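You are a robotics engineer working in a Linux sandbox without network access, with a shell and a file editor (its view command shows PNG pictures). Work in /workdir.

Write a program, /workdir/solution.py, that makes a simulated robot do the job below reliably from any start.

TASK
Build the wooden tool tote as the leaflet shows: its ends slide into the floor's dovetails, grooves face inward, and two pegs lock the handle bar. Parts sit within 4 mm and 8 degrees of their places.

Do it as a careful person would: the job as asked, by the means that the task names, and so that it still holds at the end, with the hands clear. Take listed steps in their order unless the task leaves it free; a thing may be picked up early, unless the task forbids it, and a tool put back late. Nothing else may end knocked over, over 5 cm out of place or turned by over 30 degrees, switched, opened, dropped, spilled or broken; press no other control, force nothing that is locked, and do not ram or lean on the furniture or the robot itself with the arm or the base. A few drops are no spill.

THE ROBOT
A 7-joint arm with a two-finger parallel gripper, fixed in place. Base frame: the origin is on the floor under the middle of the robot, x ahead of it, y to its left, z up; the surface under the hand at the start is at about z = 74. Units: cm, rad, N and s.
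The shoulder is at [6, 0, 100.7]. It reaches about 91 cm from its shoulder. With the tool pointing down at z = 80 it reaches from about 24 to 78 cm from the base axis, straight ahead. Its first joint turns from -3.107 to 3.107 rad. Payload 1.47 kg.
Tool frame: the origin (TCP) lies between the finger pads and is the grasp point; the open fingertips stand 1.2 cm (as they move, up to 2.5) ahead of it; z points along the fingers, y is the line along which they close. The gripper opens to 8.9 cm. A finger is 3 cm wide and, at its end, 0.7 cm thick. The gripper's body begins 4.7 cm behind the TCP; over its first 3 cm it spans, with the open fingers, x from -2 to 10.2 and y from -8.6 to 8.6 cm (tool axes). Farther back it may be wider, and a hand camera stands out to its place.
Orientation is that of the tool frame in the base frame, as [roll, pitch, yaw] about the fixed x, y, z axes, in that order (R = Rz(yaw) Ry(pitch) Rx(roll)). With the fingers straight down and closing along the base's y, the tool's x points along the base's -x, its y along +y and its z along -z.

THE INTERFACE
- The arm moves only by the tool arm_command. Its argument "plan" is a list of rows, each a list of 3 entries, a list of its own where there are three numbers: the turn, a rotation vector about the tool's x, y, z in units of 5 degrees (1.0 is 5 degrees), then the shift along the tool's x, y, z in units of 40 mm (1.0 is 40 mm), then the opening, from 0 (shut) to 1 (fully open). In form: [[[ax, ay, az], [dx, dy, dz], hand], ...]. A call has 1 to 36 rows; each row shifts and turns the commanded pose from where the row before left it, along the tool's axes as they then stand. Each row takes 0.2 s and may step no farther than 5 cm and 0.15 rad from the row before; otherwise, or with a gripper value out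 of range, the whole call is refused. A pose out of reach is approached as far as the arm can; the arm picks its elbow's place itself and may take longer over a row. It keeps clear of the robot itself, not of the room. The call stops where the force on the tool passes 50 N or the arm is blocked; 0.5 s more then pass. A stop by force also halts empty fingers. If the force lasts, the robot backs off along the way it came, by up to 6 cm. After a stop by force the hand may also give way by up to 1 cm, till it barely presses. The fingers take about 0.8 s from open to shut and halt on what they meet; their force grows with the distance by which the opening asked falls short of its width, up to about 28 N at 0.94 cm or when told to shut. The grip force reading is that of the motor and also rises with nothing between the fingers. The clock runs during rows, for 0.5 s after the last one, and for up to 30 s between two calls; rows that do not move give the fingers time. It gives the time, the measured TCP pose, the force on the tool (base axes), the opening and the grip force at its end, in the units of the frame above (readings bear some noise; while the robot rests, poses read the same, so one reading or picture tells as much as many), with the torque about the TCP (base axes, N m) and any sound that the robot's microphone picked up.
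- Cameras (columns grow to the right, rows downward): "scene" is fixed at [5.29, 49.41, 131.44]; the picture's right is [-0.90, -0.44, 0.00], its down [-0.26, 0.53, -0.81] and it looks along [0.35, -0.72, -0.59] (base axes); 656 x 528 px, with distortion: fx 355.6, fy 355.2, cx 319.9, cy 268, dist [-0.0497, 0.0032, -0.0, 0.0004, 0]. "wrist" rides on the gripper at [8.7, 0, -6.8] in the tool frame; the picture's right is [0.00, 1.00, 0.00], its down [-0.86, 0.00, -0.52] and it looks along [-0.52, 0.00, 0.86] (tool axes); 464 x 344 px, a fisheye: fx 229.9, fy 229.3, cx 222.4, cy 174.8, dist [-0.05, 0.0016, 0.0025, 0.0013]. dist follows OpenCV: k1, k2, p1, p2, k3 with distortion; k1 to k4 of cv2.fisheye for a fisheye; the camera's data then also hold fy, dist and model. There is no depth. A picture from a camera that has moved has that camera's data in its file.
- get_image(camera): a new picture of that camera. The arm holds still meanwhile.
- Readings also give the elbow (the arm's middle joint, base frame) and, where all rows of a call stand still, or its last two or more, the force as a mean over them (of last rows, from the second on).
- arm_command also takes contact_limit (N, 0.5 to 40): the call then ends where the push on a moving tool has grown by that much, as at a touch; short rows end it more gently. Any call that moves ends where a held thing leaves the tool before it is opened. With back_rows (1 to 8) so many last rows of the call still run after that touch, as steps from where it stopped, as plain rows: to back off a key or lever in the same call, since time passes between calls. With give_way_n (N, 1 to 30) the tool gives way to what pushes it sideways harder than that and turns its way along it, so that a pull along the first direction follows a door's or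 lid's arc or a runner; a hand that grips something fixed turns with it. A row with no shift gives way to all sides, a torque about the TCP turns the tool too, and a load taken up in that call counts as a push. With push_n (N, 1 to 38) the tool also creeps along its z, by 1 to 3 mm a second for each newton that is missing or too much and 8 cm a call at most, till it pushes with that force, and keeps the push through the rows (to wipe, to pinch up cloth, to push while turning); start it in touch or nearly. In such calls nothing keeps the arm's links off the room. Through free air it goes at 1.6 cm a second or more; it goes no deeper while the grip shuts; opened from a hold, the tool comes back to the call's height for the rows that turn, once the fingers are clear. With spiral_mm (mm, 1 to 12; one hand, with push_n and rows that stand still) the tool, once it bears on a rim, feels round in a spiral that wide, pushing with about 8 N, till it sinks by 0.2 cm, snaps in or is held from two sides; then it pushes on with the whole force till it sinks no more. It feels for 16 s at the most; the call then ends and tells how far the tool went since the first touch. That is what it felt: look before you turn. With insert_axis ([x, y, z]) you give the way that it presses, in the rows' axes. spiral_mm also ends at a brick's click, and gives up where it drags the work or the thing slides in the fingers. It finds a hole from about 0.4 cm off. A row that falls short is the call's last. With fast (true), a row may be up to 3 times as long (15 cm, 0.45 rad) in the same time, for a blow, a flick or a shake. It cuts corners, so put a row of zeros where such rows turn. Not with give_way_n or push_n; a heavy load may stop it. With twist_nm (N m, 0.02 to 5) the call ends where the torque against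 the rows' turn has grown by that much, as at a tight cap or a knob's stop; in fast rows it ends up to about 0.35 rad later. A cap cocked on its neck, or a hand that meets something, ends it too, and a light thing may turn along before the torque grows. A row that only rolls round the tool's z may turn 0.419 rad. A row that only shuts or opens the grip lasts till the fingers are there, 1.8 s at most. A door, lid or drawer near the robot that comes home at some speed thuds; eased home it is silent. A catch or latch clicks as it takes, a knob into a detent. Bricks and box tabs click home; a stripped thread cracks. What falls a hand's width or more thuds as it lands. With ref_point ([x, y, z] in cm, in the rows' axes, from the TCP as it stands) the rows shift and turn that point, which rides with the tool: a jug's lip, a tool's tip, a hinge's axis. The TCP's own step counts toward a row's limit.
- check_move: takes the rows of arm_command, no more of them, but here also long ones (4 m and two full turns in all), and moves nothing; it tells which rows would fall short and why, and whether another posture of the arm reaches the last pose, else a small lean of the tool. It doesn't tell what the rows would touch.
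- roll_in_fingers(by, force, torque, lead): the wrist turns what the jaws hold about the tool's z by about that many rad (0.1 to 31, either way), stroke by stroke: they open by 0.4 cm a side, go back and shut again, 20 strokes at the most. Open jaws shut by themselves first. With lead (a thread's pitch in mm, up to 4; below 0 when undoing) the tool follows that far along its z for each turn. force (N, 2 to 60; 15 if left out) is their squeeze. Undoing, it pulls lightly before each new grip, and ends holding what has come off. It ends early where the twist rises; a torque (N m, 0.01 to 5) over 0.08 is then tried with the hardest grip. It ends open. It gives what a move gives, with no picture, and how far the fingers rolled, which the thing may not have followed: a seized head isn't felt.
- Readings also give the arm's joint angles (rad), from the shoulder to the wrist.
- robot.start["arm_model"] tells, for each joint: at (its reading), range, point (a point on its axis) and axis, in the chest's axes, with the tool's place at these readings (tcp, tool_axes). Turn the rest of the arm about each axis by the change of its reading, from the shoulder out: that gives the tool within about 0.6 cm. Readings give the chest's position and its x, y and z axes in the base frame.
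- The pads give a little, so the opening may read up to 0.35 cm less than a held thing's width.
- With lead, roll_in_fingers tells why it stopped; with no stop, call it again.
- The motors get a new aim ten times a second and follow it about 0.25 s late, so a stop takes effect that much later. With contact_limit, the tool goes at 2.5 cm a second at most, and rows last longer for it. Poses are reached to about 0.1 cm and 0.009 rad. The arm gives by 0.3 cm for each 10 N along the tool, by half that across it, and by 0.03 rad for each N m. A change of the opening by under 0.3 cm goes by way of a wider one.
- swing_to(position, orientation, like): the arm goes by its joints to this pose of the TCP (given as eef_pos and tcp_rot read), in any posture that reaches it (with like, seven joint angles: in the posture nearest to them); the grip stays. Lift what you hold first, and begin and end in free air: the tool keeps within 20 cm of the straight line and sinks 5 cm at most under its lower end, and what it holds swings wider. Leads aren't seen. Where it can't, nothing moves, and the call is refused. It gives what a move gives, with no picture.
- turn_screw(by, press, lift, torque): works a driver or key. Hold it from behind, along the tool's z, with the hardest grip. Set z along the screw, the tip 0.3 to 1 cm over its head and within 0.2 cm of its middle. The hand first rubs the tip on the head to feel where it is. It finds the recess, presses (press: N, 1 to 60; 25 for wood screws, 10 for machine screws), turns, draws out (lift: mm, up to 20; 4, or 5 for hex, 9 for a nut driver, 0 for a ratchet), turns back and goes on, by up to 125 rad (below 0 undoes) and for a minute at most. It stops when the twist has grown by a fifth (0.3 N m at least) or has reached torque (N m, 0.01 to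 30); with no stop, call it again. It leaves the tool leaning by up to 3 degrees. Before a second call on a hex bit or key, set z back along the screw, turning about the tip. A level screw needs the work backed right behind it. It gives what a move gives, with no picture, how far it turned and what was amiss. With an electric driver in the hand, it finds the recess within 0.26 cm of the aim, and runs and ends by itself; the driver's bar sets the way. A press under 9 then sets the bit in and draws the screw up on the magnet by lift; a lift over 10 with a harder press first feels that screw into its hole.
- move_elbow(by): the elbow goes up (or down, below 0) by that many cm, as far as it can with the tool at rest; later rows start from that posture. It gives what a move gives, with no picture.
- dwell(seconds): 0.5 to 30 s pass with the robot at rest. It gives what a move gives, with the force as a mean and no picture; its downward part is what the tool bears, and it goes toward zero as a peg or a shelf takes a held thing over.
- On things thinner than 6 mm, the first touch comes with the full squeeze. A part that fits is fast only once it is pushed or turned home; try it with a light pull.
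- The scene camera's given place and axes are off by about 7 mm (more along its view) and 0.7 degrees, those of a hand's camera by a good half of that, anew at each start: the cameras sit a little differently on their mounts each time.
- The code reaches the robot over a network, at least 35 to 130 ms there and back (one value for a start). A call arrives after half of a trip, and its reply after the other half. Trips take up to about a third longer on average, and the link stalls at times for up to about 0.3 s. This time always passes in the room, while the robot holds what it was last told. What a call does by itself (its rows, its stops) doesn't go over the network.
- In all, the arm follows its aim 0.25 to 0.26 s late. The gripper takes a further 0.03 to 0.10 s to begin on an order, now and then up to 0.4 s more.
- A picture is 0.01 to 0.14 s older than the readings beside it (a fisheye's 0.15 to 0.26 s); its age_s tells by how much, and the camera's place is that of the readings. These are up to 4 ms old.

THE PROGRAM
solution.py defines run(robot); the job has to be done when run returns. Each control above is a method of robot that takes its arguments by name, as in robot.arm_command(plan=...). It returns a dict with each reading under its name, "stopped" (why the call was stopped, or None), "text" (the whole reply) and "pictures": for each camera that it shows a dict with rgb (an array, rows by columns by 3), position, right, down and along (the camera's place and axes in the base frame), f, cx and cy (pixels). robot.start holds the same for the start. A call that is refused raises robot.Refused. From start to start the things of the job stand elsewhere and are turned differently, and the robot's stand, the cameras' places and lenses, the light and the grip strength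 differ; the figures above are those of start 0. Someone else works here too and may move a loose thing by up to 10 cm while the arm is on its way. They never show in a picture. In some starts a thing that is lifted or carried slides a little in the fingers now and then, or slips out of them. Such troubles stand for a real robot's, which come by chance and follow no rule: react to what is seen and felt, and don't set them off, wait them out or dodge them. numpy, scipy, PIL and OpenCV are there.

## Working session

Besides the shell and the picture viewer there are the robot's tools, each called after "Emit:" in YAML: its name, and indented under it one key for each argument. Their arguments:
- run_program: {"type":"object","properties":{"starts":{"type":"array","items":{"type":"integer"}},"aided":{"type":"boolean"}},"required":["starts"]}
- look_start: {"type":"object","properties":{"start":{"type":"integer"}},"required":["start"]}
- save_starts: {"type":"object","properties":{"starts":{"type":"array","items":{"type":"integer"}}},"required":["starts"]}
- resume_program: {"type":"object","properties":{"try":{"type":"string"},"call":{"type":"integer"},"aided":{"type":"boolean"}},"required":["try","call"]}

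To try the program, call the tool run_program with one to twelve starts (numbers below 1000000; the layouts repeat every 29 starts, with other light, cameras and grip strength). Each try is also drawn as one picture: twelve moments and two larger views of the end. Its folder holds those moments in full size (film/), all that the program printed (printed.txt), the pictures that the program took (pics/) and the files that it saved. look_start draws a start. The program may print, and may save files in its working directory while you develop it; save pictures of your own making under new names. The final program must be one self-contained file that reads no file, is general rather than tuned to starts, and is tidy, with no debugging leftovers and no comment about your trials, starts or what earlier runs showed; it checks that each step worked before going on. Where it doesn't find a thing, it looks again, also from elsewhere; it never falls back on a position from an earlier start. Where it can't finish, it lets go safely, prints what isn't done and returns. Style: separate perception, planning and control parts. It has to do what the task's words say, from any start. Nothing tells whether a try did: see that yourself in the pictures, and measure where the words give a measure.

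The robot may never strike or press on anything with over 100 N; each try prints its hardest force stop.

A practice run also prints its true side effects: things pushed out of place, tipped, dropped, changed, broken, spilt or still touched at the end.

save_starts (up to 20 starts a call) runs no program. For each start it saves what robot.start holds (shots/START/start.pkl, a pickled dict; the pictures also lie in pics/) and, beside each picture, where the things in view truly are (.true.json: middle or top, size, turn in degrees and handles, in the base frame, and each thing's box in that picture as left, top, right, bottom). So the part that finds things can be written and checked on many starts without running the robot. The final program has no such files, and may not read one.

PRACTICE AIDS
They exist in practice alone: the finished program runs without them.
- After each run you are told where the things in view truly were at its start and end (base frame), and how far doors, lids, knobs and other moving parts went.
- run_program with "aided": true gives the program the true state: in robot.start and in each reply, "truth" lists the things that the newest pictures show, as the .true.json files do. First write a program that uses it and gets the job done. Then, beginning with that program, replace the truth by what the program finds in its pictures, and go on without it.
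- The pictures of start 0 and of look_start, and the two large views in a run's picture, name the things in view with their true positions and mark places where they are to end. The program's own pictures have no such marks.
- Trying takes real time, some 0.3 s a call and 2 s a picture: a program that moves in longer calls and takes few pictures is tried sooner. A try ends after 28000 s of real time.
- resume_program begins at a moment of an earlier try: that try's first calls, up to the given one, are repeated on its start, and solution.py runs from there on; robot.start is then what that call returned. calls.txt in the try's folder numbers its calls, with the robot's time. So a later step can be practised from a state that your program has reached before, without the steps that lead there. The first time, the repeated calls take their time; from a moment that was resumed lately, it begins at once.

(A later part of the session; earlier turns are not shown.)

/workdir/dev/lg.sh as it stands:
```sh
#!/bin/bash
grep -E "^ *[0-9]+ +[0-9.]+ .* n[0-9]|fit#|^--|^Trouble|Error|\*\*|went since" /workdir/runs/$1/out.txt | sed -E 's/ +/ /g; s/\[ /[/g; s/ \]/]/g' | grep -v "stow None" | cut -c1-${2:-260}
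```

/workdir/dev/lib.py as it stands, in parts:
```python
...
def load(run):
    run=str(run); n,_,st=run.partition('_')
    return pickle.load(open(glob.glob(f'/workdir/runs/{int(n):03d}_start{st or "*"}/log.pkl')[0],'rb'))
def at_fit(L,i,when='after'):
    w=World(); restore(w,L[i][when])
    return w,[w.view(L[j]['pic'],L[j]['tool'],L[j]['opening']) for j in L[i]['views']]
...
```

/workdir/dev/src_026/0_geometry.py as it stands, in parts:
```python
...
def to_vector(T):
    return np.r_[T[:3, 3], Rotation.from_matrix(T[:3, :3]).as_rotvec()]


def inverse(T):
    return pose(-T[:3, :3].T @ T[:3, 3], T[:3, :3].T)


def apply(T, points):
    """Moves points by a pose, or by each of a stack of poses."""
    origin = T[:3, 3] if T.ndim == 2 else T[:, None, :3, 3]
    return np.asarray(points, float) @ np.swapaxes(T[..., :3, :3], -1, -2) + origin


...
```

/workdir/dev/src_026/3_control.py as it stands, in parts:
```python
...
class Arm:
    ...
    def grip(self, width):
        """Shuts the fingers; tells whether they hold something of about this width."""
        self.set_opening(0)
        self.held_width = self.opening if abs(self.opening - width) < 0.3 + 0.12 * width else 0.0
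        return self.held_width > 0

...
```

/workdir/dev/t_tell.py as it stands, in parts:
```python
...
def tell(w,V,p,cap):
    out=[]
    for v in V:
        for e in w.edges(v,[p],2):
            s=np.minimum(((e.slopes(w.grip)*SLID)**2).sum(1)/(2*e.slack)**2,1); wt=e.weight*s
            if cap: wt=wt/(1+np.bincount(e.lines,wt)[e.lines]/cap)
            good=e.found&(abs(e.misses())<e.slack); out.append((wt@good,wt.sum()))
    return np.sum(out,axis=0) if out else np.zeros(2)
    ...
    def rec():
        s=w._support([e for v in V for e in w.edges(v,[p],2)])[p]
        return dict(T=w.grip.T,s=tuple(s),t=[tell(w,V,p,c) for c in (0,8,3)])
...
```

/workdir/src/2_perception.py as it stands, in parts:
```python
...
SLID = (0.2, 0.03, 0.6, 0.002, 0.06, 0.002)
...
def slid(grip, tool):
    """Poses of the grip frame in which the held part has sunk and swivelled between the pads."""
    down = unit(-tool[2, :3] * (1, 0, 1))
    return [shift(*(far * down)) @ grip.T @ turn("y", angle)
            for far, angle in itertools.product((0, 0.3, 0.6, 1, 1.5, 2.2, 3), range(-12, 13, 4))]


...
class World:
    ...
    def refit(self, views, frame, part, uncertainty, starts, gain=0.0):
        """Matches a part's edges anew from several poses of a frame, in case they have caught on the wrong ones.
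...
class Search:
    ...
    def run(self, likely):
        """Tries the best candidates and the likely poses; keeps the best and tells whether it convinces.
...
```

View /workdir/dev/sheet.png

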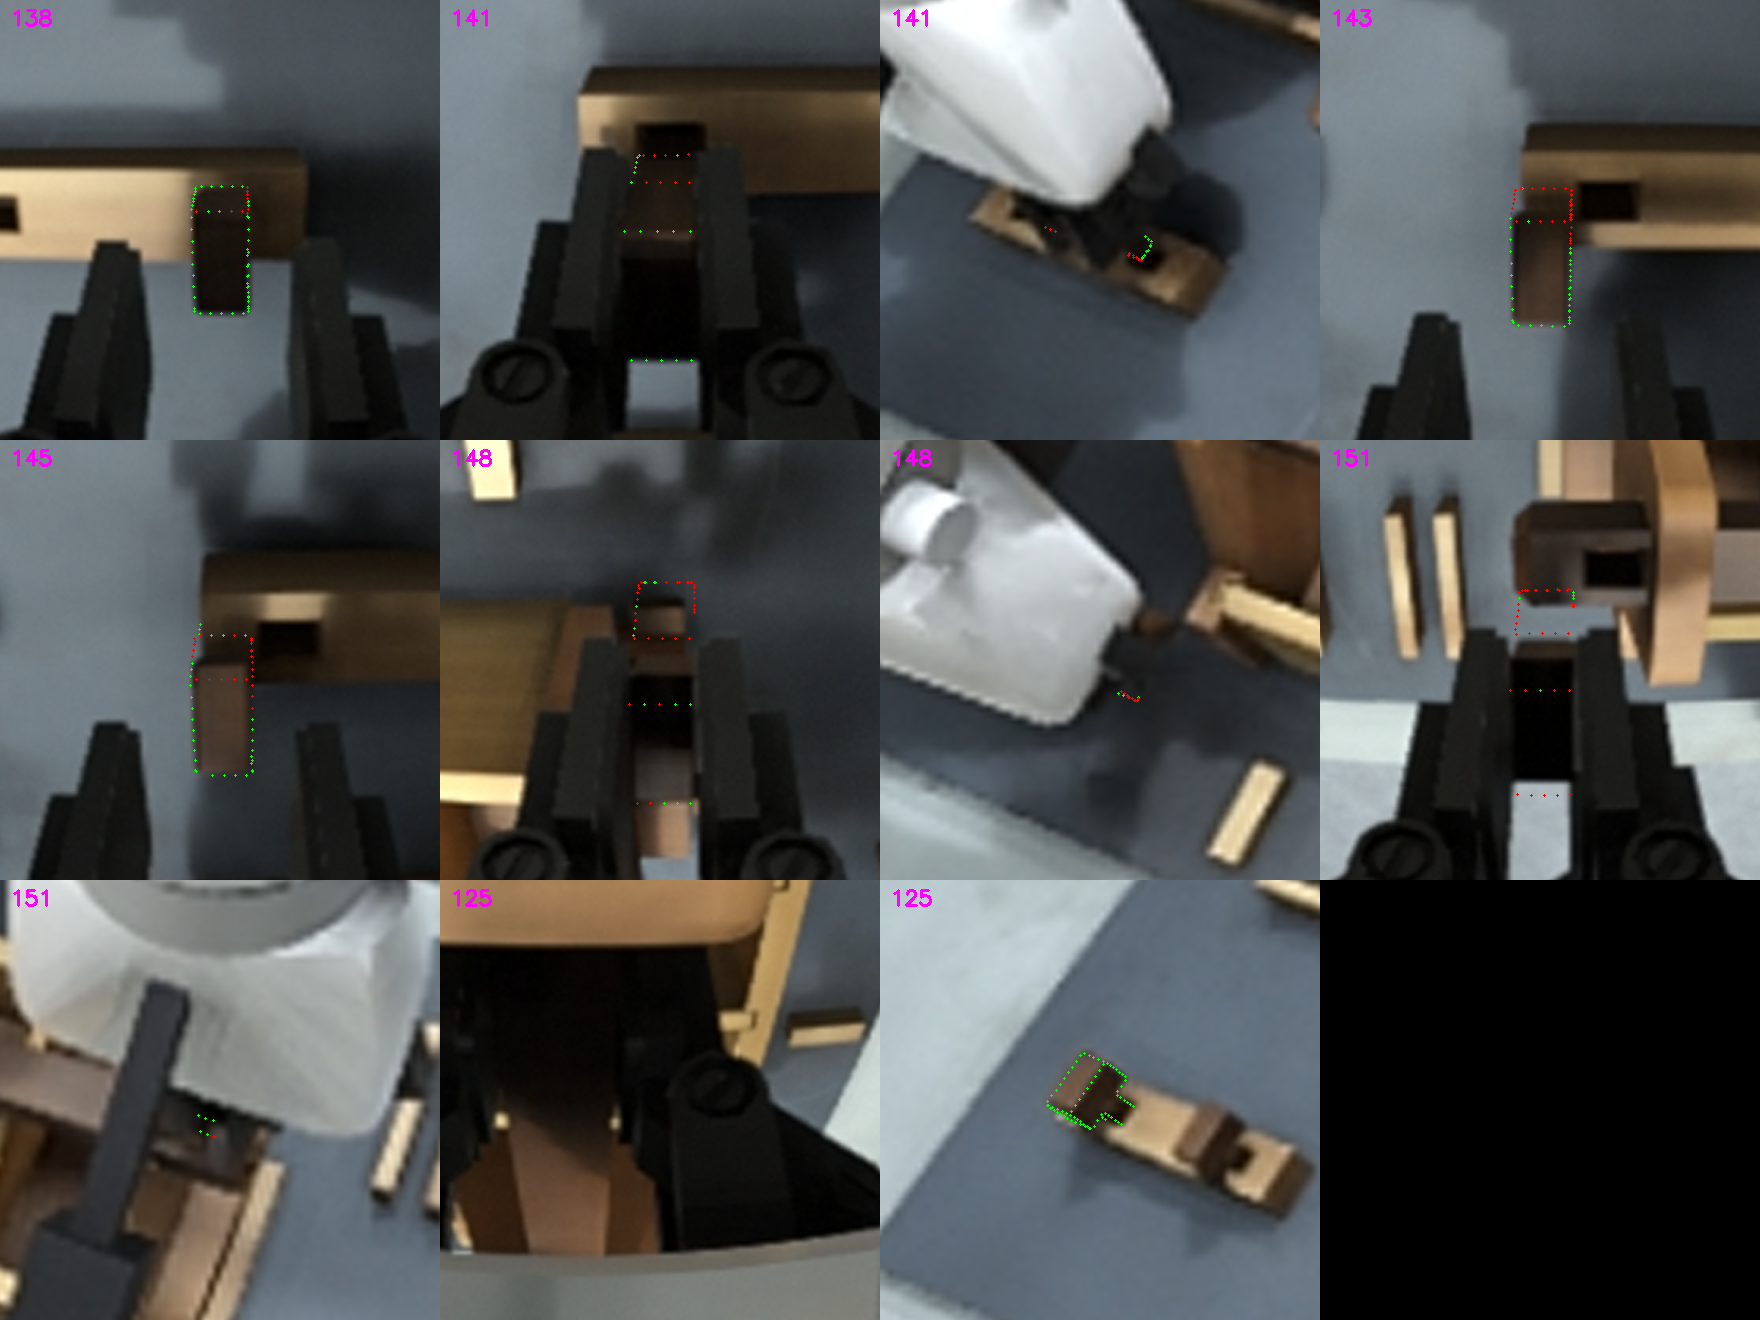

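```bash
cd /workdir/dev; grep -c feel_round ../runs/02[456]_*/out.txt | grep -v ":0"; grep -h -B1 "TAKEN" ../runs/026_*/out.txt | sed -E 's/ +/ /g' | grep refit; cat > t_tell5.py <<'E'
import os; os.environ['OMP_NUM_THREADS']=os.environ['OPENBLAS_NUM_THREADS']='1'
from lib import *
import sys, multiprocessing as mp
from t_tell import tell
def one(run):
    L=pickle.load(open(run,'rb')); out=[]
    for i,e in enumerate(L):
        if e['kind']!='fit' or len(e['views'])!=2 or not any(f[1]=='grip' for f in e['before']['fr'].values()): continue
        w,V=at_fit(L,i); p=[p for p in w.parts.values() if p.parent is w.grip][0]; T=w.grip.T
        t0=tell(w,V,p,0); rec=dict(tag='%s#%d'%(run.split('/')[-2],i),name=p.name,t0=t0,t1=t0,d=np.zeros(6),sunk=0)
        if t0[0]/(t0[1]+2)<.86:
            w.refit(V,w.grip,p,SLID,slid(w.grip,V[0].tool))
            rec.update(t1=tell(w,V,p,0),d=to_vector(inverse(T)@w.grip.T),sunk=(apply(V[0].tool@T@p.T,p.shape.middle)-apply(V[0].tool@w.grip.T@p.T,p.shape.middle))[2])
        out.append(rec)
    return out
if __name__=='__main__':
    with mp.Pool(2) as pool:
        R=sum(pool.imap(one,sorted(sum((glob.glob('/workdir/runs/%s/log.pkl'%g) for g in sys.argv[1:]),[]))),[])
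    S=lambda t:t[0]/(t[1]+2)
    for kind in ('end','side','divider','bar','peg'):
        rs=[r for r in R if r['name'].endswith(kind)]
        print(kind,len(rs),'share pct',np.percentile([S(r['t0']) for r in rs],(0,5,25,50)).round(2),'total',np.percentile([r['t0'][1] for r in rs],(0,50,100)).round())
        for r in rs:
            if S(r['t1'])>S(r['t0'])+.05: print('   ',r['tag'],r['name'],'%.2f/%.0f > %.2f/%.0f'%(S(r['t0']),r['t0'][1],S(r['t1']),r['t1'][1]),(r['d'][[0,2,4]]*(1,1,1000)).round(2),'sunk %.2f'%r['sunk'])
E
time timeout 570 python3 t_tell5.py '02[456]*'
```

```text
../runs/024_start26/out.txt:1
../runs/025_start33/out.txt:1
../runs/025_start38/out.txt:2
../runs/026_start103/out.txt:1
../runs/026_start104/out.txt:1
../runs/026_start105/out.txt:2
../runs/026_start106/out.txt:1
../runs/026_start107/out.txt:6
../runs/026_start108/out.txt:1
../runs/026_start109/out.txt:1
 ** refit second end [ -0.43 0.01 4.21 | -1 -22 0] s0.84 b55 3.1s
 ** refit second end [ 0.04 0.01 0.56 | 1 -18 -0] s0.97 b116 4.1s
 ** refit first side [ -0.11 0.01 0.34 | 0 32 0] s0.97 b115 3.9s
 ** refit second peg [ -0.08 0.00 0.31 | 0 -12 0] s0.87 b21 1.5s
 ** refit first end [ 0.04 -0.00 0.47 | -0 -14 0] s0.97 b118 4.2s
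 ** refit first side [ -0.12 0.01 0.47 | -0 58 -1] s0.96 b119 4.0s
 ** refit second side [ -0.00 -0.00 0.25 | 0 22 0] s0.97 b126 3.9s
 ** refit first divider [ -0.43 0.01 0.72 | -0 -62 0] s0.94 b65 2.0s
 ** refit first divider [ -0.03 0.01 0.28 | 0 -50 0] s0.97 b100 2.1s
 ** refit handle bar [ -0.14 0.00 0.16 | -0 66 -0] s0.94 b143 3.7s
 ** refit second peg [ 0.20 0.00 -0.18 | -0 157 -0] s0.83 b21 1.8s
 ** refit second peg [ -0.10 -0.00 0.26 | -0 -83 -0] s0.73 b9 1.4s
 ** refit second peg [ 0.10 -0.02 0.73 | 0 177 -0] s0.71 b9 1.5s
 ** refit second peg [ 0.21 0.01 0.09 | -0 -118 0] s0.89 b51 1.7s
 ** refit second peg [ 0.13 -0.00 0.13 | 0 -46 -0] s0.94 b53 1.2s
 ** refit first divider [ -0.19 0.01 0.11 | -0 66 0] s0.95 b80 2.0s
 ** refit first side [ -0.08 -0.01 0.25 | 0 31 1] s0.92 b122 3.2s
 ** refit second side [ 0.22 0.01 2.01 | -0 -13 3] s0.92 b111 2.6s
 ** refit first divider [ -0.08 -0.01 0.35 | 0 -63 -0] s0.96 b81 2.3s
end 43 share pct [0.52 0.68 0.81 0.88] total [27. 40. 66.]
    024_start28#35 second end 0.83/33 > 0.90/33 [-0.01  0.13 -2.32] sunk 0.13
    025_start38#25 first end 0.84/42 > 0.94/42 [-0.03  0.14 -0.09] sunk 0.14
    025_start39#25 first end 0.80/37 > 0.92/36 [-0.03  0.19 -2.08] sunk 0.19
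    025_start39#35 second end 0.67/32 > 0.92/31 [-0.04  0.18  0.38] sunk 0.18
    025_start55#25 first end 0.78/41 > 0.85/40 [-0.03  0.1   1.88] sunk 0.10
    025_start56#35 second end 0.84/38 > 0.94/37 [-0.    0.11 -1.49] sunk 0.11
    026_start100#35 second end 0.52/38 > 0.59/28 [ -0.43   4.21 -21.54] sunk 4.21
    026_start101#35 second end 0.81/36 > 0.92/35 [  0.04   0.56 -17.78] sunk 0.56
    026_start104#25 first end 0.76/42 > 0.91/42 [ -0.     0.19 -10.9 ] sunk 0.19
    026_start104#35 second end 0.75/38 > 0.88/37 [-0.05  0.15  3.03] sunk 0.15
    026_start105#25 first end 0.76/37 > 0.93/40 [  0.04   0.47 -14.2 ] sunk 0.47
    026_start107#43 second end 0.81/35 > 0.92/35 [-0.01 -0.04 -1.64] sunk -0.04
    026_start108#25 first end 0.74/43 > 0.82/43 [ 0.    0.07 -1.43] sunk 0.07
    026_start108#35 second end 0.75/34 > 0.92/35 [ 0.06 -0.13 -7.73] sunk -0.13
    026_start109#25 first end 0.66/44 > 0.81/40 [ 0.02 -0.12  0.09] sunk -0.12
    026_start110#35 second end 0.86/50 > 0.92/53 [-0.    0.41 -6.01] sunk 0.41
side 120 share pct [0.31 0.78 0.88 0.92] total [21. 35. 85.]
    024_start28#59 second side 0.46/65 > 0.95/65 [-0.11  0.39 48.  ] sunk 0.49
    025_start39#45 first side 0.84/24 > 0.90/24 [-0.    0.01 -1.59] sunk 0.00
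    026_start100#61 first side 0.78/28 > 0.87/25 [-0.    0.   -2.88] sunk -0.00
    026_start100#75 second side 0.80/35 > 0.91/31 [-0.02  0.05 -9.54] sunk 0.03
    026_start102#51 first side 0.79/28 > 0.92/26 [-0.11  0.34 31.53] sunk 0.40
    026_start105#51 first side 0.69/29 > 0.93/30 [-0.12  0.47 58.33] sunk 0.58
    026_start105#59 second side 0.72/43 > 0.92/44 [-0.    0.25 22.44] sunk 0.29
    026_start109#45 first side 0.81/26 > 0.87/26 [ 0.07 -0.04 -0.44] sunk -0.04
    026_start110#45 first side 0.54/66 > 0.88/68 [-0.08  0.25 30.78] sunk 0.32
    026_start110#59 second side 0.31/38 > 0.86/35 [  0.22   2.01 -12.87] sunk 1.99
divider 60 share pct [0.33 0.68 0.8  0.85] total [ 7. 16. 36.]
    025_start57#81 second divider 0.78/24 > 0.89/24 [ 0.06 -0.08  9.09] sunk -0.08
    026_start105#73 first divider 0.33/19 > 0.86/18 [ -0.43   0.72 -62.03] sunk 1.03
    026_start106#81 first divider 0.46/20 > 0.88/19 [ -0.03   0.28 -50.25] sunk 0.41
    026_start108#73 first divider 0.68/17 > 0.84/16 [-0.19  0.11 66.25] sunk -0.02
    026_start109#73 first divider 0.75/15 > 0.81/17 [ 0.17 -0.08 18.17] sunk -0.21
    026_start110#73 first divider 0.55/36 > 0.90/35 [ -0.08   0.35 -63.08] sunk 0.54
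bar 121 share pct [0.62 0.81 0.86 0.9 ] total [ 34.  60. 124.]
    024_start28#117 handle bar 0.82/71 > 0.88/71 [0.   0.04 0.24] sunk 0.04
    026_start105#97 handle bar 0.85/59 > 0.92/60 [ 0.1   0.04 -0.34] sunk 0.04
    026_start105#100 handle bar 0.83/58 > 0.88/57 [ -0.03  -0.02 -13.45] sunk -0.06
    026_start107#26 handle bar 0.62/60 > 0.88/61 [-0.14  0.16 65.74] sunk 0.68
    026_start107#111 handle bar 0.83/45 > 0.90/45 [  0.01  -0.07 -11.37] sunk -0.11
    026_start108#114 handle bar 0.84/77 > 0.89/79 [ 0.08 -0.08 -1.78] sunk -0.09
    026_start110#97 handle bar 0.84/55 > 0.89/61 [-0.11  0.02  1.61] sunk 0.02
    026_start110#100 handle bar 0.84/56 > 0.94/57 [-0.07 -0.04 -8.18] sunk -0.07
    026_start111#114 handle bar 0.78/36 > 0.83/34 [ -0.     0.06 -26.12] sunk -0.15
peg 46 share pct [0.05 0.59 0.77 0.84] total [18. 22. 43.]
    025_start57#133 second peg 0.84/22 > 0.92/22 [-0.16  0.17  1.85] sunk 0.17
    026_start102#133 second peg 0.59/20 > 0.79/19 [ -0.08   0.31 -11.99] sunk 0.31
    026_start107#141 second peg 0.69/20 > 0.84/24 [  0.2   -0.18 156.52] sunk -0.31
    026_start107#148 second peg 0.59/22 > 0.76/20 [ -0.1    0.26 -83.32] sunk 0.25
    026_start107#151 second peg 0.05/20 > 0.68/21 [  0.1    0.73 176.6 ] sunk 0.67
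    026_start107#176 second peg 0.69/43 > 0.89/59 [   0.21    0.09 -118.41] sunk 0.08
    026_start107#183 second peg 0.64/22 > 0.86/29 [  0.13   0.13 -46.46] sunk 0.07
    026_start107#197 second peg 0.60/21 > 0.87/21 [ -0.07   0.1  -27.1 ] sunk 0.10
real	2m56.093s
user	5m34.603s
sys	0m1.140s
```

```bash
cd /workdir; for r in 024_start26 025_start33 025_start38 026_start10{3,4,5,6,8,9}; do echo == $r; dev/lg.sh $r 330 | grep -v "fit#\|\*\* slide" | grep -B1 -A2 feel_round | sed -E "s/\{'the tool went since the first touch'/{/; s/ in=\[[^]]*\]//; s/ M \[[^]]*\]//" | cut -c1-250; done | head -60
```

```text
== 024_start26
117 327.0 slide<fit_from_above n34 at [5.38 -2.86 13.13] e[-0.05 0.17 5.53 | 5 1 5] F [-0.4 0.6 1.4] w 0.82 co=4.0 stopped in row 12: TOUCH 
118 337.8 feel_round<slide n1 at [5.46 -2.97 9.03] e[0.03 0.06 -4.10 | -64 -8 -19] F [0.2 -0.1 2.2] w 0.82 pu=3 sp=3.0 {: [-0.11, -0.05, -4.08]} 
119 340.2 slide<fit_from_above n9 at [5.5 -3.06 7.52] e[0.07 -0.04 -0.08 | -5 -5 -4] F [0. -0.8 0.4] w 0.82 co=4.0 
120 342.8 let_go<join n8 at [5.38 -3.03 12.49] e[-0.02 -0.00 -0.11 | -5 -5 -4] F [0.3 -0.2 -0.5] w 2.09 
== 025_start33
148 413.4 slide<fit_from_above n34 at [-5.61 -2.97 13.08] e[-0.17 0.11 5.46 | 0 -0 -3] F [0.4 0.5 0.4] w 0.82 co=4.0 stopped in row 14: TOUCH 
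149 422.5 feel_round<slide n1 at [-5.48 -3.03 7.87] e[-0.04 0.05 -5.21 | 2 -5 -4] F [0.4 0.4 -0.2] w 0.82 pu=3 sp=3.0 {: [0.03, -0.15, -5.21]} 
150 423.9 slide<fit_from_above n4 at [-5.47 -2.96 7.58] e[-0.03 0.12 -0.04 | -5 1 4] F [-0.3 0.3 -0.7] w 0.82 co=4.0 
151 426.3 let_go<join n8 at [-5.43 -3.05 12.69] e[0.00 0.03 0.07 | -5 1 4] F [-0.4 -0. 0.] w 2.05 
== 025_start38
116 304.7 slide<fit_from_above n33 at [5.45 -2.72 13.09] e[0.04 0.21 5.52 | 9 -5 -4] F [0.7 -0.4 1.5] w 0.84 co=4.0 stopped in row 12: TOUCH 
117 313.1 feel_round<slide n1 at [5.44 -2.89 8.68] e[0.03 0.04 -4.41 | -57 -11 -8] F [0.3 -0. 1.2] w 0.84 pu=3 sp=3.0 {: [-0.04, -0.04, -4.39]} 
118 315.5 slide<fit_from_above n9 at [5.34 -2.86 7.5] e[-0.07 0.07 -0.07 | -5 -3 -8] F [0.2 0.1 0.3] w 0.84 co=4.0 
119 317.9 let_go<join n8 at [5.25 -3. 12.63] e[-0.15 -0.07 0.06 | -5 -3 -8] F [0.5 -0.6 -0.] w 2.06 
--
150 421.5 slide<fit_from_above n33 at [-5.7 -3.08 12.83] e[-0.10 0.08 5.34 | 6 -3 0] F [-0. 0. -0.9] w 0.81 co=4.0 stopped in row 15: TOUCH 
151 430.7 feel_round<slide n1 at [-5.64 -3.05 8.12] e[-0.04 0.11 -4.71 | 8 9 -1] F [0.9 0.6 -0.8] w 0.81 pu=3 sp=3.0 {: [0.04, -0.05, -4.73]} 
152 432.4 slide<fit_from_above n6 at [-5.64 -3.23 7.49] e[-0.04 -0.07 -0.00 | -2 7 -1] F [0.5 -0.5 -0.] w 0.81 co=4.0 
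153 434.8 let_go<join n8 at [-5.57 -3.12 12.44] e[-0.01 0.04 -0.05 | -2 7 -1] F [-0.1 0.6 -0.5] w 2.08 
== 026_start103
133 409.6 slide<fit_from_above n34 at [-0.02 0.29 13.35] e[-0.03 0.14 5.46 | -2 -0 3] F [0.8 -0.1 -0.1] w 0.81 co=4.0 stopped in row 12: TOUCH 
134 424.7 feel_round<slide n1 at [0.08 0.4 7.77] e[0.07 0.25 -5.58 | -0 1 20] F [0. -0. 1.8] w 0.81 pu=3 sp=3.0 stopped in row 1: it sank and bears again, or is held from two sides {: [0.1, -0.16, 0.0]} 
135 426.4 slide<fit_from_above n6 at [-0. 0.22 7.88] e[-0.01 0.07 -0.01 | -0 2 5] F [0.5 -0.4 0.4] w 0.81 co=4.0 
136 428.9 let_go<join n7 at [-0.05 0.05 11.83] e[-0.07 -0.10 -0.06 | -0 2 5] F [-0.2 0.3 -0.2] w 2.09 
== 026_start104
153 444.3 slide<fit_from_above n33 at [-5.51 -2.9 13.09] e[0.07 0.20 5.40 | 7 1 -1] F [0.7 -0.3 1.2] w 0.78 co=4.0 stopped in row 15: TOUCH 
154 469.0 feel_round<slide n1 at [-5.5 -3.39 7.53] e[0.09 -0.29 -5.56 | -3 -3 7] F [2.3 0.2 3.1] w 0.78 pu=3 sp=3.0 {: [-0.25, -0.29, -0.03]} 
155 470.6 slide<fit_from_above n5 at [-5.59 -3.34 7.53] e[-0.00 -0.24 -0.16 | -5 1 1] F [2.6 -1.9 0.8] w 0.78 co=4.0 
156 473.1 let_go<join n8 at [-5.68 -3.14 12.48] e[-0.09 -0.05 -0.21 | -5 2 10] F [-0.4 -0.5 0.4] w 2.07 
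== 026_start105
100 274.9 slide<fit_from_above n23 at [1.91 -5.4 11.53] e[-0.03 0.06 2.04 | 1 4 1] F [0.2 -0.9 0.1] w 1.01 co=4.0 stopped in row 11: TOUCH 
101 280.6 feel_round<slide n1 at [1.82 -5.42 9.34] e[-0.12 0.04 -2.19 | 10 -47 -20] F [-1. 0.1 0.4] w 1.01 pu=3 sp=3.0 stopped in row 1: it sank and bears again, or is held from two sides {: [-0.08, 0.04, -2.17]} 
102 284.3 slide<fit_from_above n15 at [1.99 -5.42 9.52] e[0.05 0.04 0.03 | 6 1 -7] F [0.1 -1.2 -0.5] w 1.01 co=4.0 
105 290.7 fit_from_above<join n4 at [2.02 -5.59 9.35] e[0.05 0.04 -0.04 | -2 1 1] F [-0.5 0.9 0.4] w 1.01 co=4 
--
138 408.2 slide<fit_from_above n34 at [-0.2 -0.02 13.15] e[-0.11 -0.02 5.33 | 4 -5 1] F [0.2 1.1 0.4] w 0.78 co=4.0 stopped in row 13: TOUCH 
139 432.9 feel_round<slide n1 at [0.21 -0.22 7.7] e[0.29 -0.22 -5.45 | 1 4 -11] F [-1.1 0.6 0.6] w 0.78 pu=3 sp=3.0 {: [0.12, -0.42, -0.02]} 
140 434.5 slide<fit_from_above n5 at [0.03 -0.03 7.77] e[0.12 -0.03 -0.05 | -0 -1 -4] F [1.2 -0.2 -0.3] w 0.78 co=4.0 
141 436.8 let_go<join n7 at [-0.18 -0.09 11.79] e[-0.09 -0.08 -0.03 | -0 -1 -4] F [-0.2 0.5 -1.4] w 2.07 
== 026_start106
109 325.2 slide<fit_from_above n22 at [2.04 -5.33 13.95] e[0.11 0.15 1.76 | -1 -0 -0] F [-0.1 -0.1 -0.3] w 1.00 co=4.0 stopped in row 13: TOUCH 
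110 330.9 feel_round<slide n1 at [1.99 -5.31 11.87] e[0.06 0.17 -2.08 | 44 51 46] F [0.2 0.2 0.4] w 1.00 pu=3 sp=3.0 stopped in row 1: it sank and bears again, or is held from two sides {: [-0.03, -0.04, -2.06]} 
111 336.1 slide<fit_from_above n23 at [2. -5.59 11.97] e[0.06 -0.10 -0.22 | -4 -2 5] F [-1.1 -0. -1.3] w 1.00 co=4.0 
 ** refit second side [0.01 -0.00 -0.01 | -0 2 -0] s0.96 b125 3.4s
== 026_start108
115 321.4 slide<fit_from_above n34 at [5.58 -3.05 13.1] e[0.10 -0.04 5.33 | 1 3 -1] F [-0.6 0.4 0.7] w 0.79 co=4.0 stopped in row 16: TOUCH 
116 334.3 feel_round<slide n1 at [5.64 -2.85 8.08] e[0.16 0.16 -5.02 | 42 -6 8] F [-0.6 -2.1 -0.4] w 0.79 pu=3 sp=3.0 {: [0.16, 0.05, -5.0]} 
117 336.4 slide<fit_from_above n8 at [5.54 -2.97 7.98] e[0.05 0.04 0.21 | 7 1 3] F [0.1 -2.4 3.2] w 0.79 co=4.0 
118 338.8 let_go<join n8 at [5.52 -2.94 12.78] e[0.03 0.07 0.01 | -2 -1 2] F [0.5 -0.5 0.1] w 2.14 
== 026_start109
 99 262.3 slide<fit_from_above n23 at [2.12 -5.42 11.2] e[0.03 0.08 2.01 | -3 1 1] F [-0.8 -1.2 -0.5] w 1.02 co=4.0 stopped in row 10: TOUCH 
100 271.6 feel_round<slide n1 at [2.12 -5.49 6.91] e[0.03 0.00 -4.29 | -6 1 6] F [-0.3 -0.7 0.3] w 1.02 pu=3 sp=3.0 stopped in row 1: it sank and bears again, or is held from two sides {: [-0.08, -0.05, -2.52]} 
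101 278.0 slide<fit_from_above n29 at [2.08 -5.44 9.21] e[-0.01 0.05 0.02 | -5 -1 -1] F [-0.5 -0.1 -1.2] w 1.02 co=4.0 
104 280.0 fit_from_above<join n4 at [1.98 -5.56 9.19] e[0.00 0.09 0.09 | -2 -2 -4] F [0.2 1.1 -0.6] w 1.02 co=4 
```

```bash
cd /workdir; for r in 101:35 105:25 110:35 102:133; do echo == $r; dev/lg.sh 026_start${r%:*} 200 | grep -A9 "fit#${r#*:} " ; done | head -60
```

```text
== 101:35
 fit#35 check_hold kit[-0.00 0.05 0.01 | 0 -0 0] grip[-0.01 0.00 -0.01 | 0 4 -0] second end [0.03 -10.71 1.47 | 0 -3 -2] s0.93 b102 floor s0.98 fit s0.97
 ** refit second end [0.04 0.01 0.56 | 1 -18 -0] s0.97 b116 4.1s
 ** slide second end TAKEN 
 47 121.3 fit_end<join n7 at [-11.44 -10.96 13.16] e[0.05 -0.03 0.01 | 0 1 -2] F [0.4 -0.1 -0.9] M [0. -0. 0.01] w 1.22 co=4 
 48 129.1 slide<fit_end n36 at [-11.5 -2.83 13.12] e[-0.01 0.02 -0.03 | -5 -1 -2] F [0.1 -0.6 -2.8] M [-0.18 -0.05 -0.01] w 1.22 co=5 
 49 131.8 slide<fit_end n11 at [-11.49 -0.49 13.15] e[0.00 -0.04 0.00 | -9 1 -2] F [-0.8 -3. -3.4] M [-0.27 -0.04 0.05] w 1.22 co=5 
 fit#37 fit_end kit[0.01 -0.02 0.00 | -0 -0 -0] grip[-0.00 0.02 0.56 | 2 -14 -1] second end [0.00 -0.61 0.09 | -8 1 -2] s0.93 b84 floor s0.95 fit s0.96
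 51 134.8 feel_to<ease_home n10 at [-11.54 0.01 13.15] e[-0.02 -0.02 0.01 | -2 -3 -1] F [-0.2 -3. -4.4] M [-0.28 0.09 0.01] w 1.22 co=8 
 52 137.8 let_go<join n9 at [-11.46 0. 20.3] e[0.09 -0.03 0.16 | 5 -2 -1] F [-0.1 0.5 -0.6] M [-0.01 -0.01 -0.01] w 2.45 
 fit#40 inspect kit[0.01 -0.06 -0.00 | -0 -0 0] second end [0.02 -0.00 -0.00 | -2 1 -1] s0.89 b66 floor s0.94 fit s0.96
== 105:25
 fit#25 check_hold kit[-0.00 0.02 -0.01 | -0 -0 0] grip[0.02 0.01 0.06 | 0 -1 0] first end [0.02 -10.64 1.58 | 0 0 0] s0.91 b93 floor s0.97 fit s0.92
 ** refit first end [0.04 -0.00 0.47 | -0 -14 0] s0.97 b118 4.2s
 ** slide first end TAKEN 
 29 75.0 fit_end<join n8 at [11.54 -10.79 13.1] e[0.04 0.07 -0.02 | 3 2 0] F [-0.8 -0.2 -1.5] M [-0.04 0.01 0.01] w 1.21 co=4 
 30 82.9 slide<fit_end n36 at [11.55 -3.04 13.17] e[0.06 0.05 0.05 | -6 -0 0] F [0.1 -1.3 -3.4] M [-0.21 -0.03 0.02] w 1.21 co=5 
 31 85.9 slide<fit_end n12 at [11.53 -0.39 13.18] e[0.04 0.08 0.06 | -4 3 -0] F [-0.5 -1.9 -3.1] M [-0.18 0.09 0.] w 1.21 co=5 
 fit#27 fit_end kit[-0.02 0.02 0.01 | -0 0 -0] grip[-0.03 0.01 0.52 | 0 -17 0] first end [0.03 -0.49 0.14 | -4 4 1] s0.92 b77 floor s0.88 fit s0.90
 33 89.0 feel_to<ease_home n10 at [11.51 0.02 13.15] e[0.03 -0.02 0.04 | -2 -1 -1] F [0.5 -2.5 -2.2] M [-0.18 0.01 0.01] w 1.21 co=8 
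 34 89.9 ease_home<fit_end n1 at [11.51 0.06 13.15] e[0.03 -0.01 0.04 | -4 -1 -1] F [-0.1 -2. -3.3] M [-0.21 -0.03 0.] w 1.21 co=6 
 35 92.6 let_go<join n9 at [11.45 0.13 20.31] e[-0.02 0.05 0.20 | 3 -1 1] F [0.4 -0.1 -0.1] M [0.01 0.01 -0.02] w 2.43 
== 110:35
 fit#35 check_hold kit[0.04 0.02 0.01 | -0 0 -0] grip[0.09 -0.00 0.03 | 0 -0 1] second end [-0.02 -10.74 1.54 | -2 -2 -0] s0.94 b113 floor s0.97 fit s0.93
 ** refit second end [-0.00 -0.00 0.41 | -0 -6 -1] s0.97 b128 4.2s
 50 124.3 fit_end<join n9 at [-11.58 -10.8 12.79] e[-0.09 0.01 0.17 | 2 -3 -2] F [0. -0.6 3.1] M [0.08 -0.03 0.02] w 1.21 co=4 
 51 128.3 slide<fit_end n36 at [-11.51 -9.23 12.79] e[-0.02 -6.13 0.17 | 0 -3 -2] F [0.4 -0.6 0.6] M [0.11 -0.04 -0.01] w 1.21 co=5 stopped in row 17: TOUCH 
 52 129.5 feel_to<slide n3 at [-11.57 -9.56 12.81] e[-0.07 -0.03 0.14 | 2 -3 -2] F [0. 0.7 -0.3] M [0.11 0.03 -0.01] w 1.21 co=10 
 53 137.2 slide<fit_end n35 at [-11.51 -0.46 12.82] e[-0.02 0.02 0.19 | 0 -3 -2] F [-0.1 -1.7 3.3] M [0.01 -0. 0.01] w 1.21 co=7 
 fit#37 fit_end kit[-0.01 -0.01 0.02 | -0 -0 0] grip[0.11 -0.00 0.08 | 0 -2 1] second end [0.03 -0.38 0.21 | -2 -3 -2] s0.98 b93 floor s0.96 fit s0.96
 55 139.7 feel_to<ease_home n8 at [-11.5 -0.08 12.79] e[-0.00 0.01 0.12 | -3 -3 -3] F [-0.1 -2.6 3.2] M [0.03 -0.01 -0.02] w 1.21 co=8 
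 56 143.2 let_go<join n9 at [-11.54 -0.14 19.66] e[-0.02 -0.05 -0.01 | -1 -3 -1] F [0.4 0.2 0.2] M [-0.06 -0.06 -0.01] w 2.47 
 fit#40 inspect kit[0.00 -0.02 -0.01 | -0 -0 -0] second end [0.02 -0.02 -0.00 | -4 0 -0] s0.91 b100 floor s0.87 fit s0.94 LOW second peg 0.19 -8
== 102:133
 fit#133 check_hold kit[-0.03 -0.02 0.00 | -0 0 0] grip[0.01 0.00 0.23 | -0 1 0] second peg [-1.60 -0.20 4.90 | 1 1 -1] s0.60 b-0 floor s0.74 fit s0.84 LOW first end 0.55 -17
 ** refit second peg [-0.08 0.00 0.31 | 0 -12 0] s0.87 b21 1.5s
 ** slide second peg TAKEN 
233 686.9 fit_from_above<join n10 at [-12.83 0.33 21.09] e[0.00 0.09 0.09 | -3 0 -0] F [-0.1 0.5 -0.7] M [-0.03 0.01 0.01] w 1.20 co=4 
234 691.8 slide<fit_from_above n21 at [-12.76 0.18 18.73] e[0.07 -0.06 0.08 | -3 0 -0] F [-1. 0.1 0.] M [0.01 0.01 -0.04] w 1.20 co=4.0 
235 693.9 let_go<join n6 at [-12.79 0.2 21.69] e[0.03 -0.04 0.04 | 0 -5 -0] F [0.2 -0. -0.4] M [-0.03 -0.02 -0.01] w 2.48 
236 695.4 press_peg<join n4 at [-13.2 0.09 20.81] e[-0.07 -0.09 -0.10 | 2 0 -0] F [-0.2 -0.3 0.8] M [-0.01 0. 0.01] w 0.00 
237 701.0 press_peg<join n25 at [-13.17 0.18 18.05] e[-0.04 0.00 0.84 | 2 1 -0] F [0.3 0.4 0.8] M [-0.02 -0.03 0.03] w 0.00 co=8 stopped in row 25: TOUCH 
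238 702.7 press_peg<join n5 at [-13.26 0.23 20.86] e[-0.13 0.05 -0.05 | 1 0 -0] F [-0.1 0.7 0.2] M [0.02 -0.03 -0.] w 3.02 
 fit#136 inspect kit[0.00 -0.00 -0.00 | -0 0 0] second peg [0.03 0.00 -0.00 | 1 -0 -1] s0.81 b17 floor s0.35 fit s0.83
```

```bash
cd /workdir; ls; ls src dev | head -80; wc -l src/*.py; cat dev/mk.sh
```

```text
dev
pics
runs
shots
solution.py
src
start0
dev:
5_job_v3.py
base.py
cal0.py
cal1.pkl
cal1.py
debug.py
dims.pkl
dims.py
e22.py
e22b.py
e23.py
ed.py
exp1.py
exp2.py
exp3.py
fall.py
fall_eval.py
fall_plot.py
fall_plot2.py
falls.pkl
falls_res.pkl
geo.py
layouts.py
layouts.txt
lg.sh
lib.py
mk.sh
rect.py
s3a.pkl
s3b.pkl
scenes0.png
scenes1.png
scenes2.png
sheet.png
sheet.py
show.py
src_019
src_020
src_021
src_023
src_026
src_v2
t_alias.py
t_bias.py
t_cal.py
t_clear.py
t_cmp.py
t_coarse.py
t_drag.py
t_e.py
t_film.py
t_fit.py
t_hand.py
t_hand2.py
t_hold.py
t_holds.py
t_holds2.py
t_leaf.py
t_lean.py
t_len.py
t_miss.py
t_mock.py
t_peg.py
t_plan.py
t_reach.py
t_rec.py
t_rec2.py
t_resrch.py
t_roll.py
t_routes.py
t_search.py
t_slid.py
t_slid2.py
t_slid3.py
t_slid4.py
t_tell.py
t_tell2.py
t_tell3.py
t_tell4.py
  217 src/0_geometry.py
  123 src/1_kit.py
  543 src/2_perception.py
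  131 src/3_control.py
  470 src/4_planning.py
  532 src/5_job.py
 2016 total
#!/bin/bash
cd /workdir
if [ "$1" = final ]; then cat src/[0-9]*.py > solution.py; else cat src/[0-9]*.py dev/debug.py $@ > solution.py; fi
python3 -m pyflakes solution.py 2>/dev/null; python3 -c "import ast;ast.parse(open('solution.py').read())"
```

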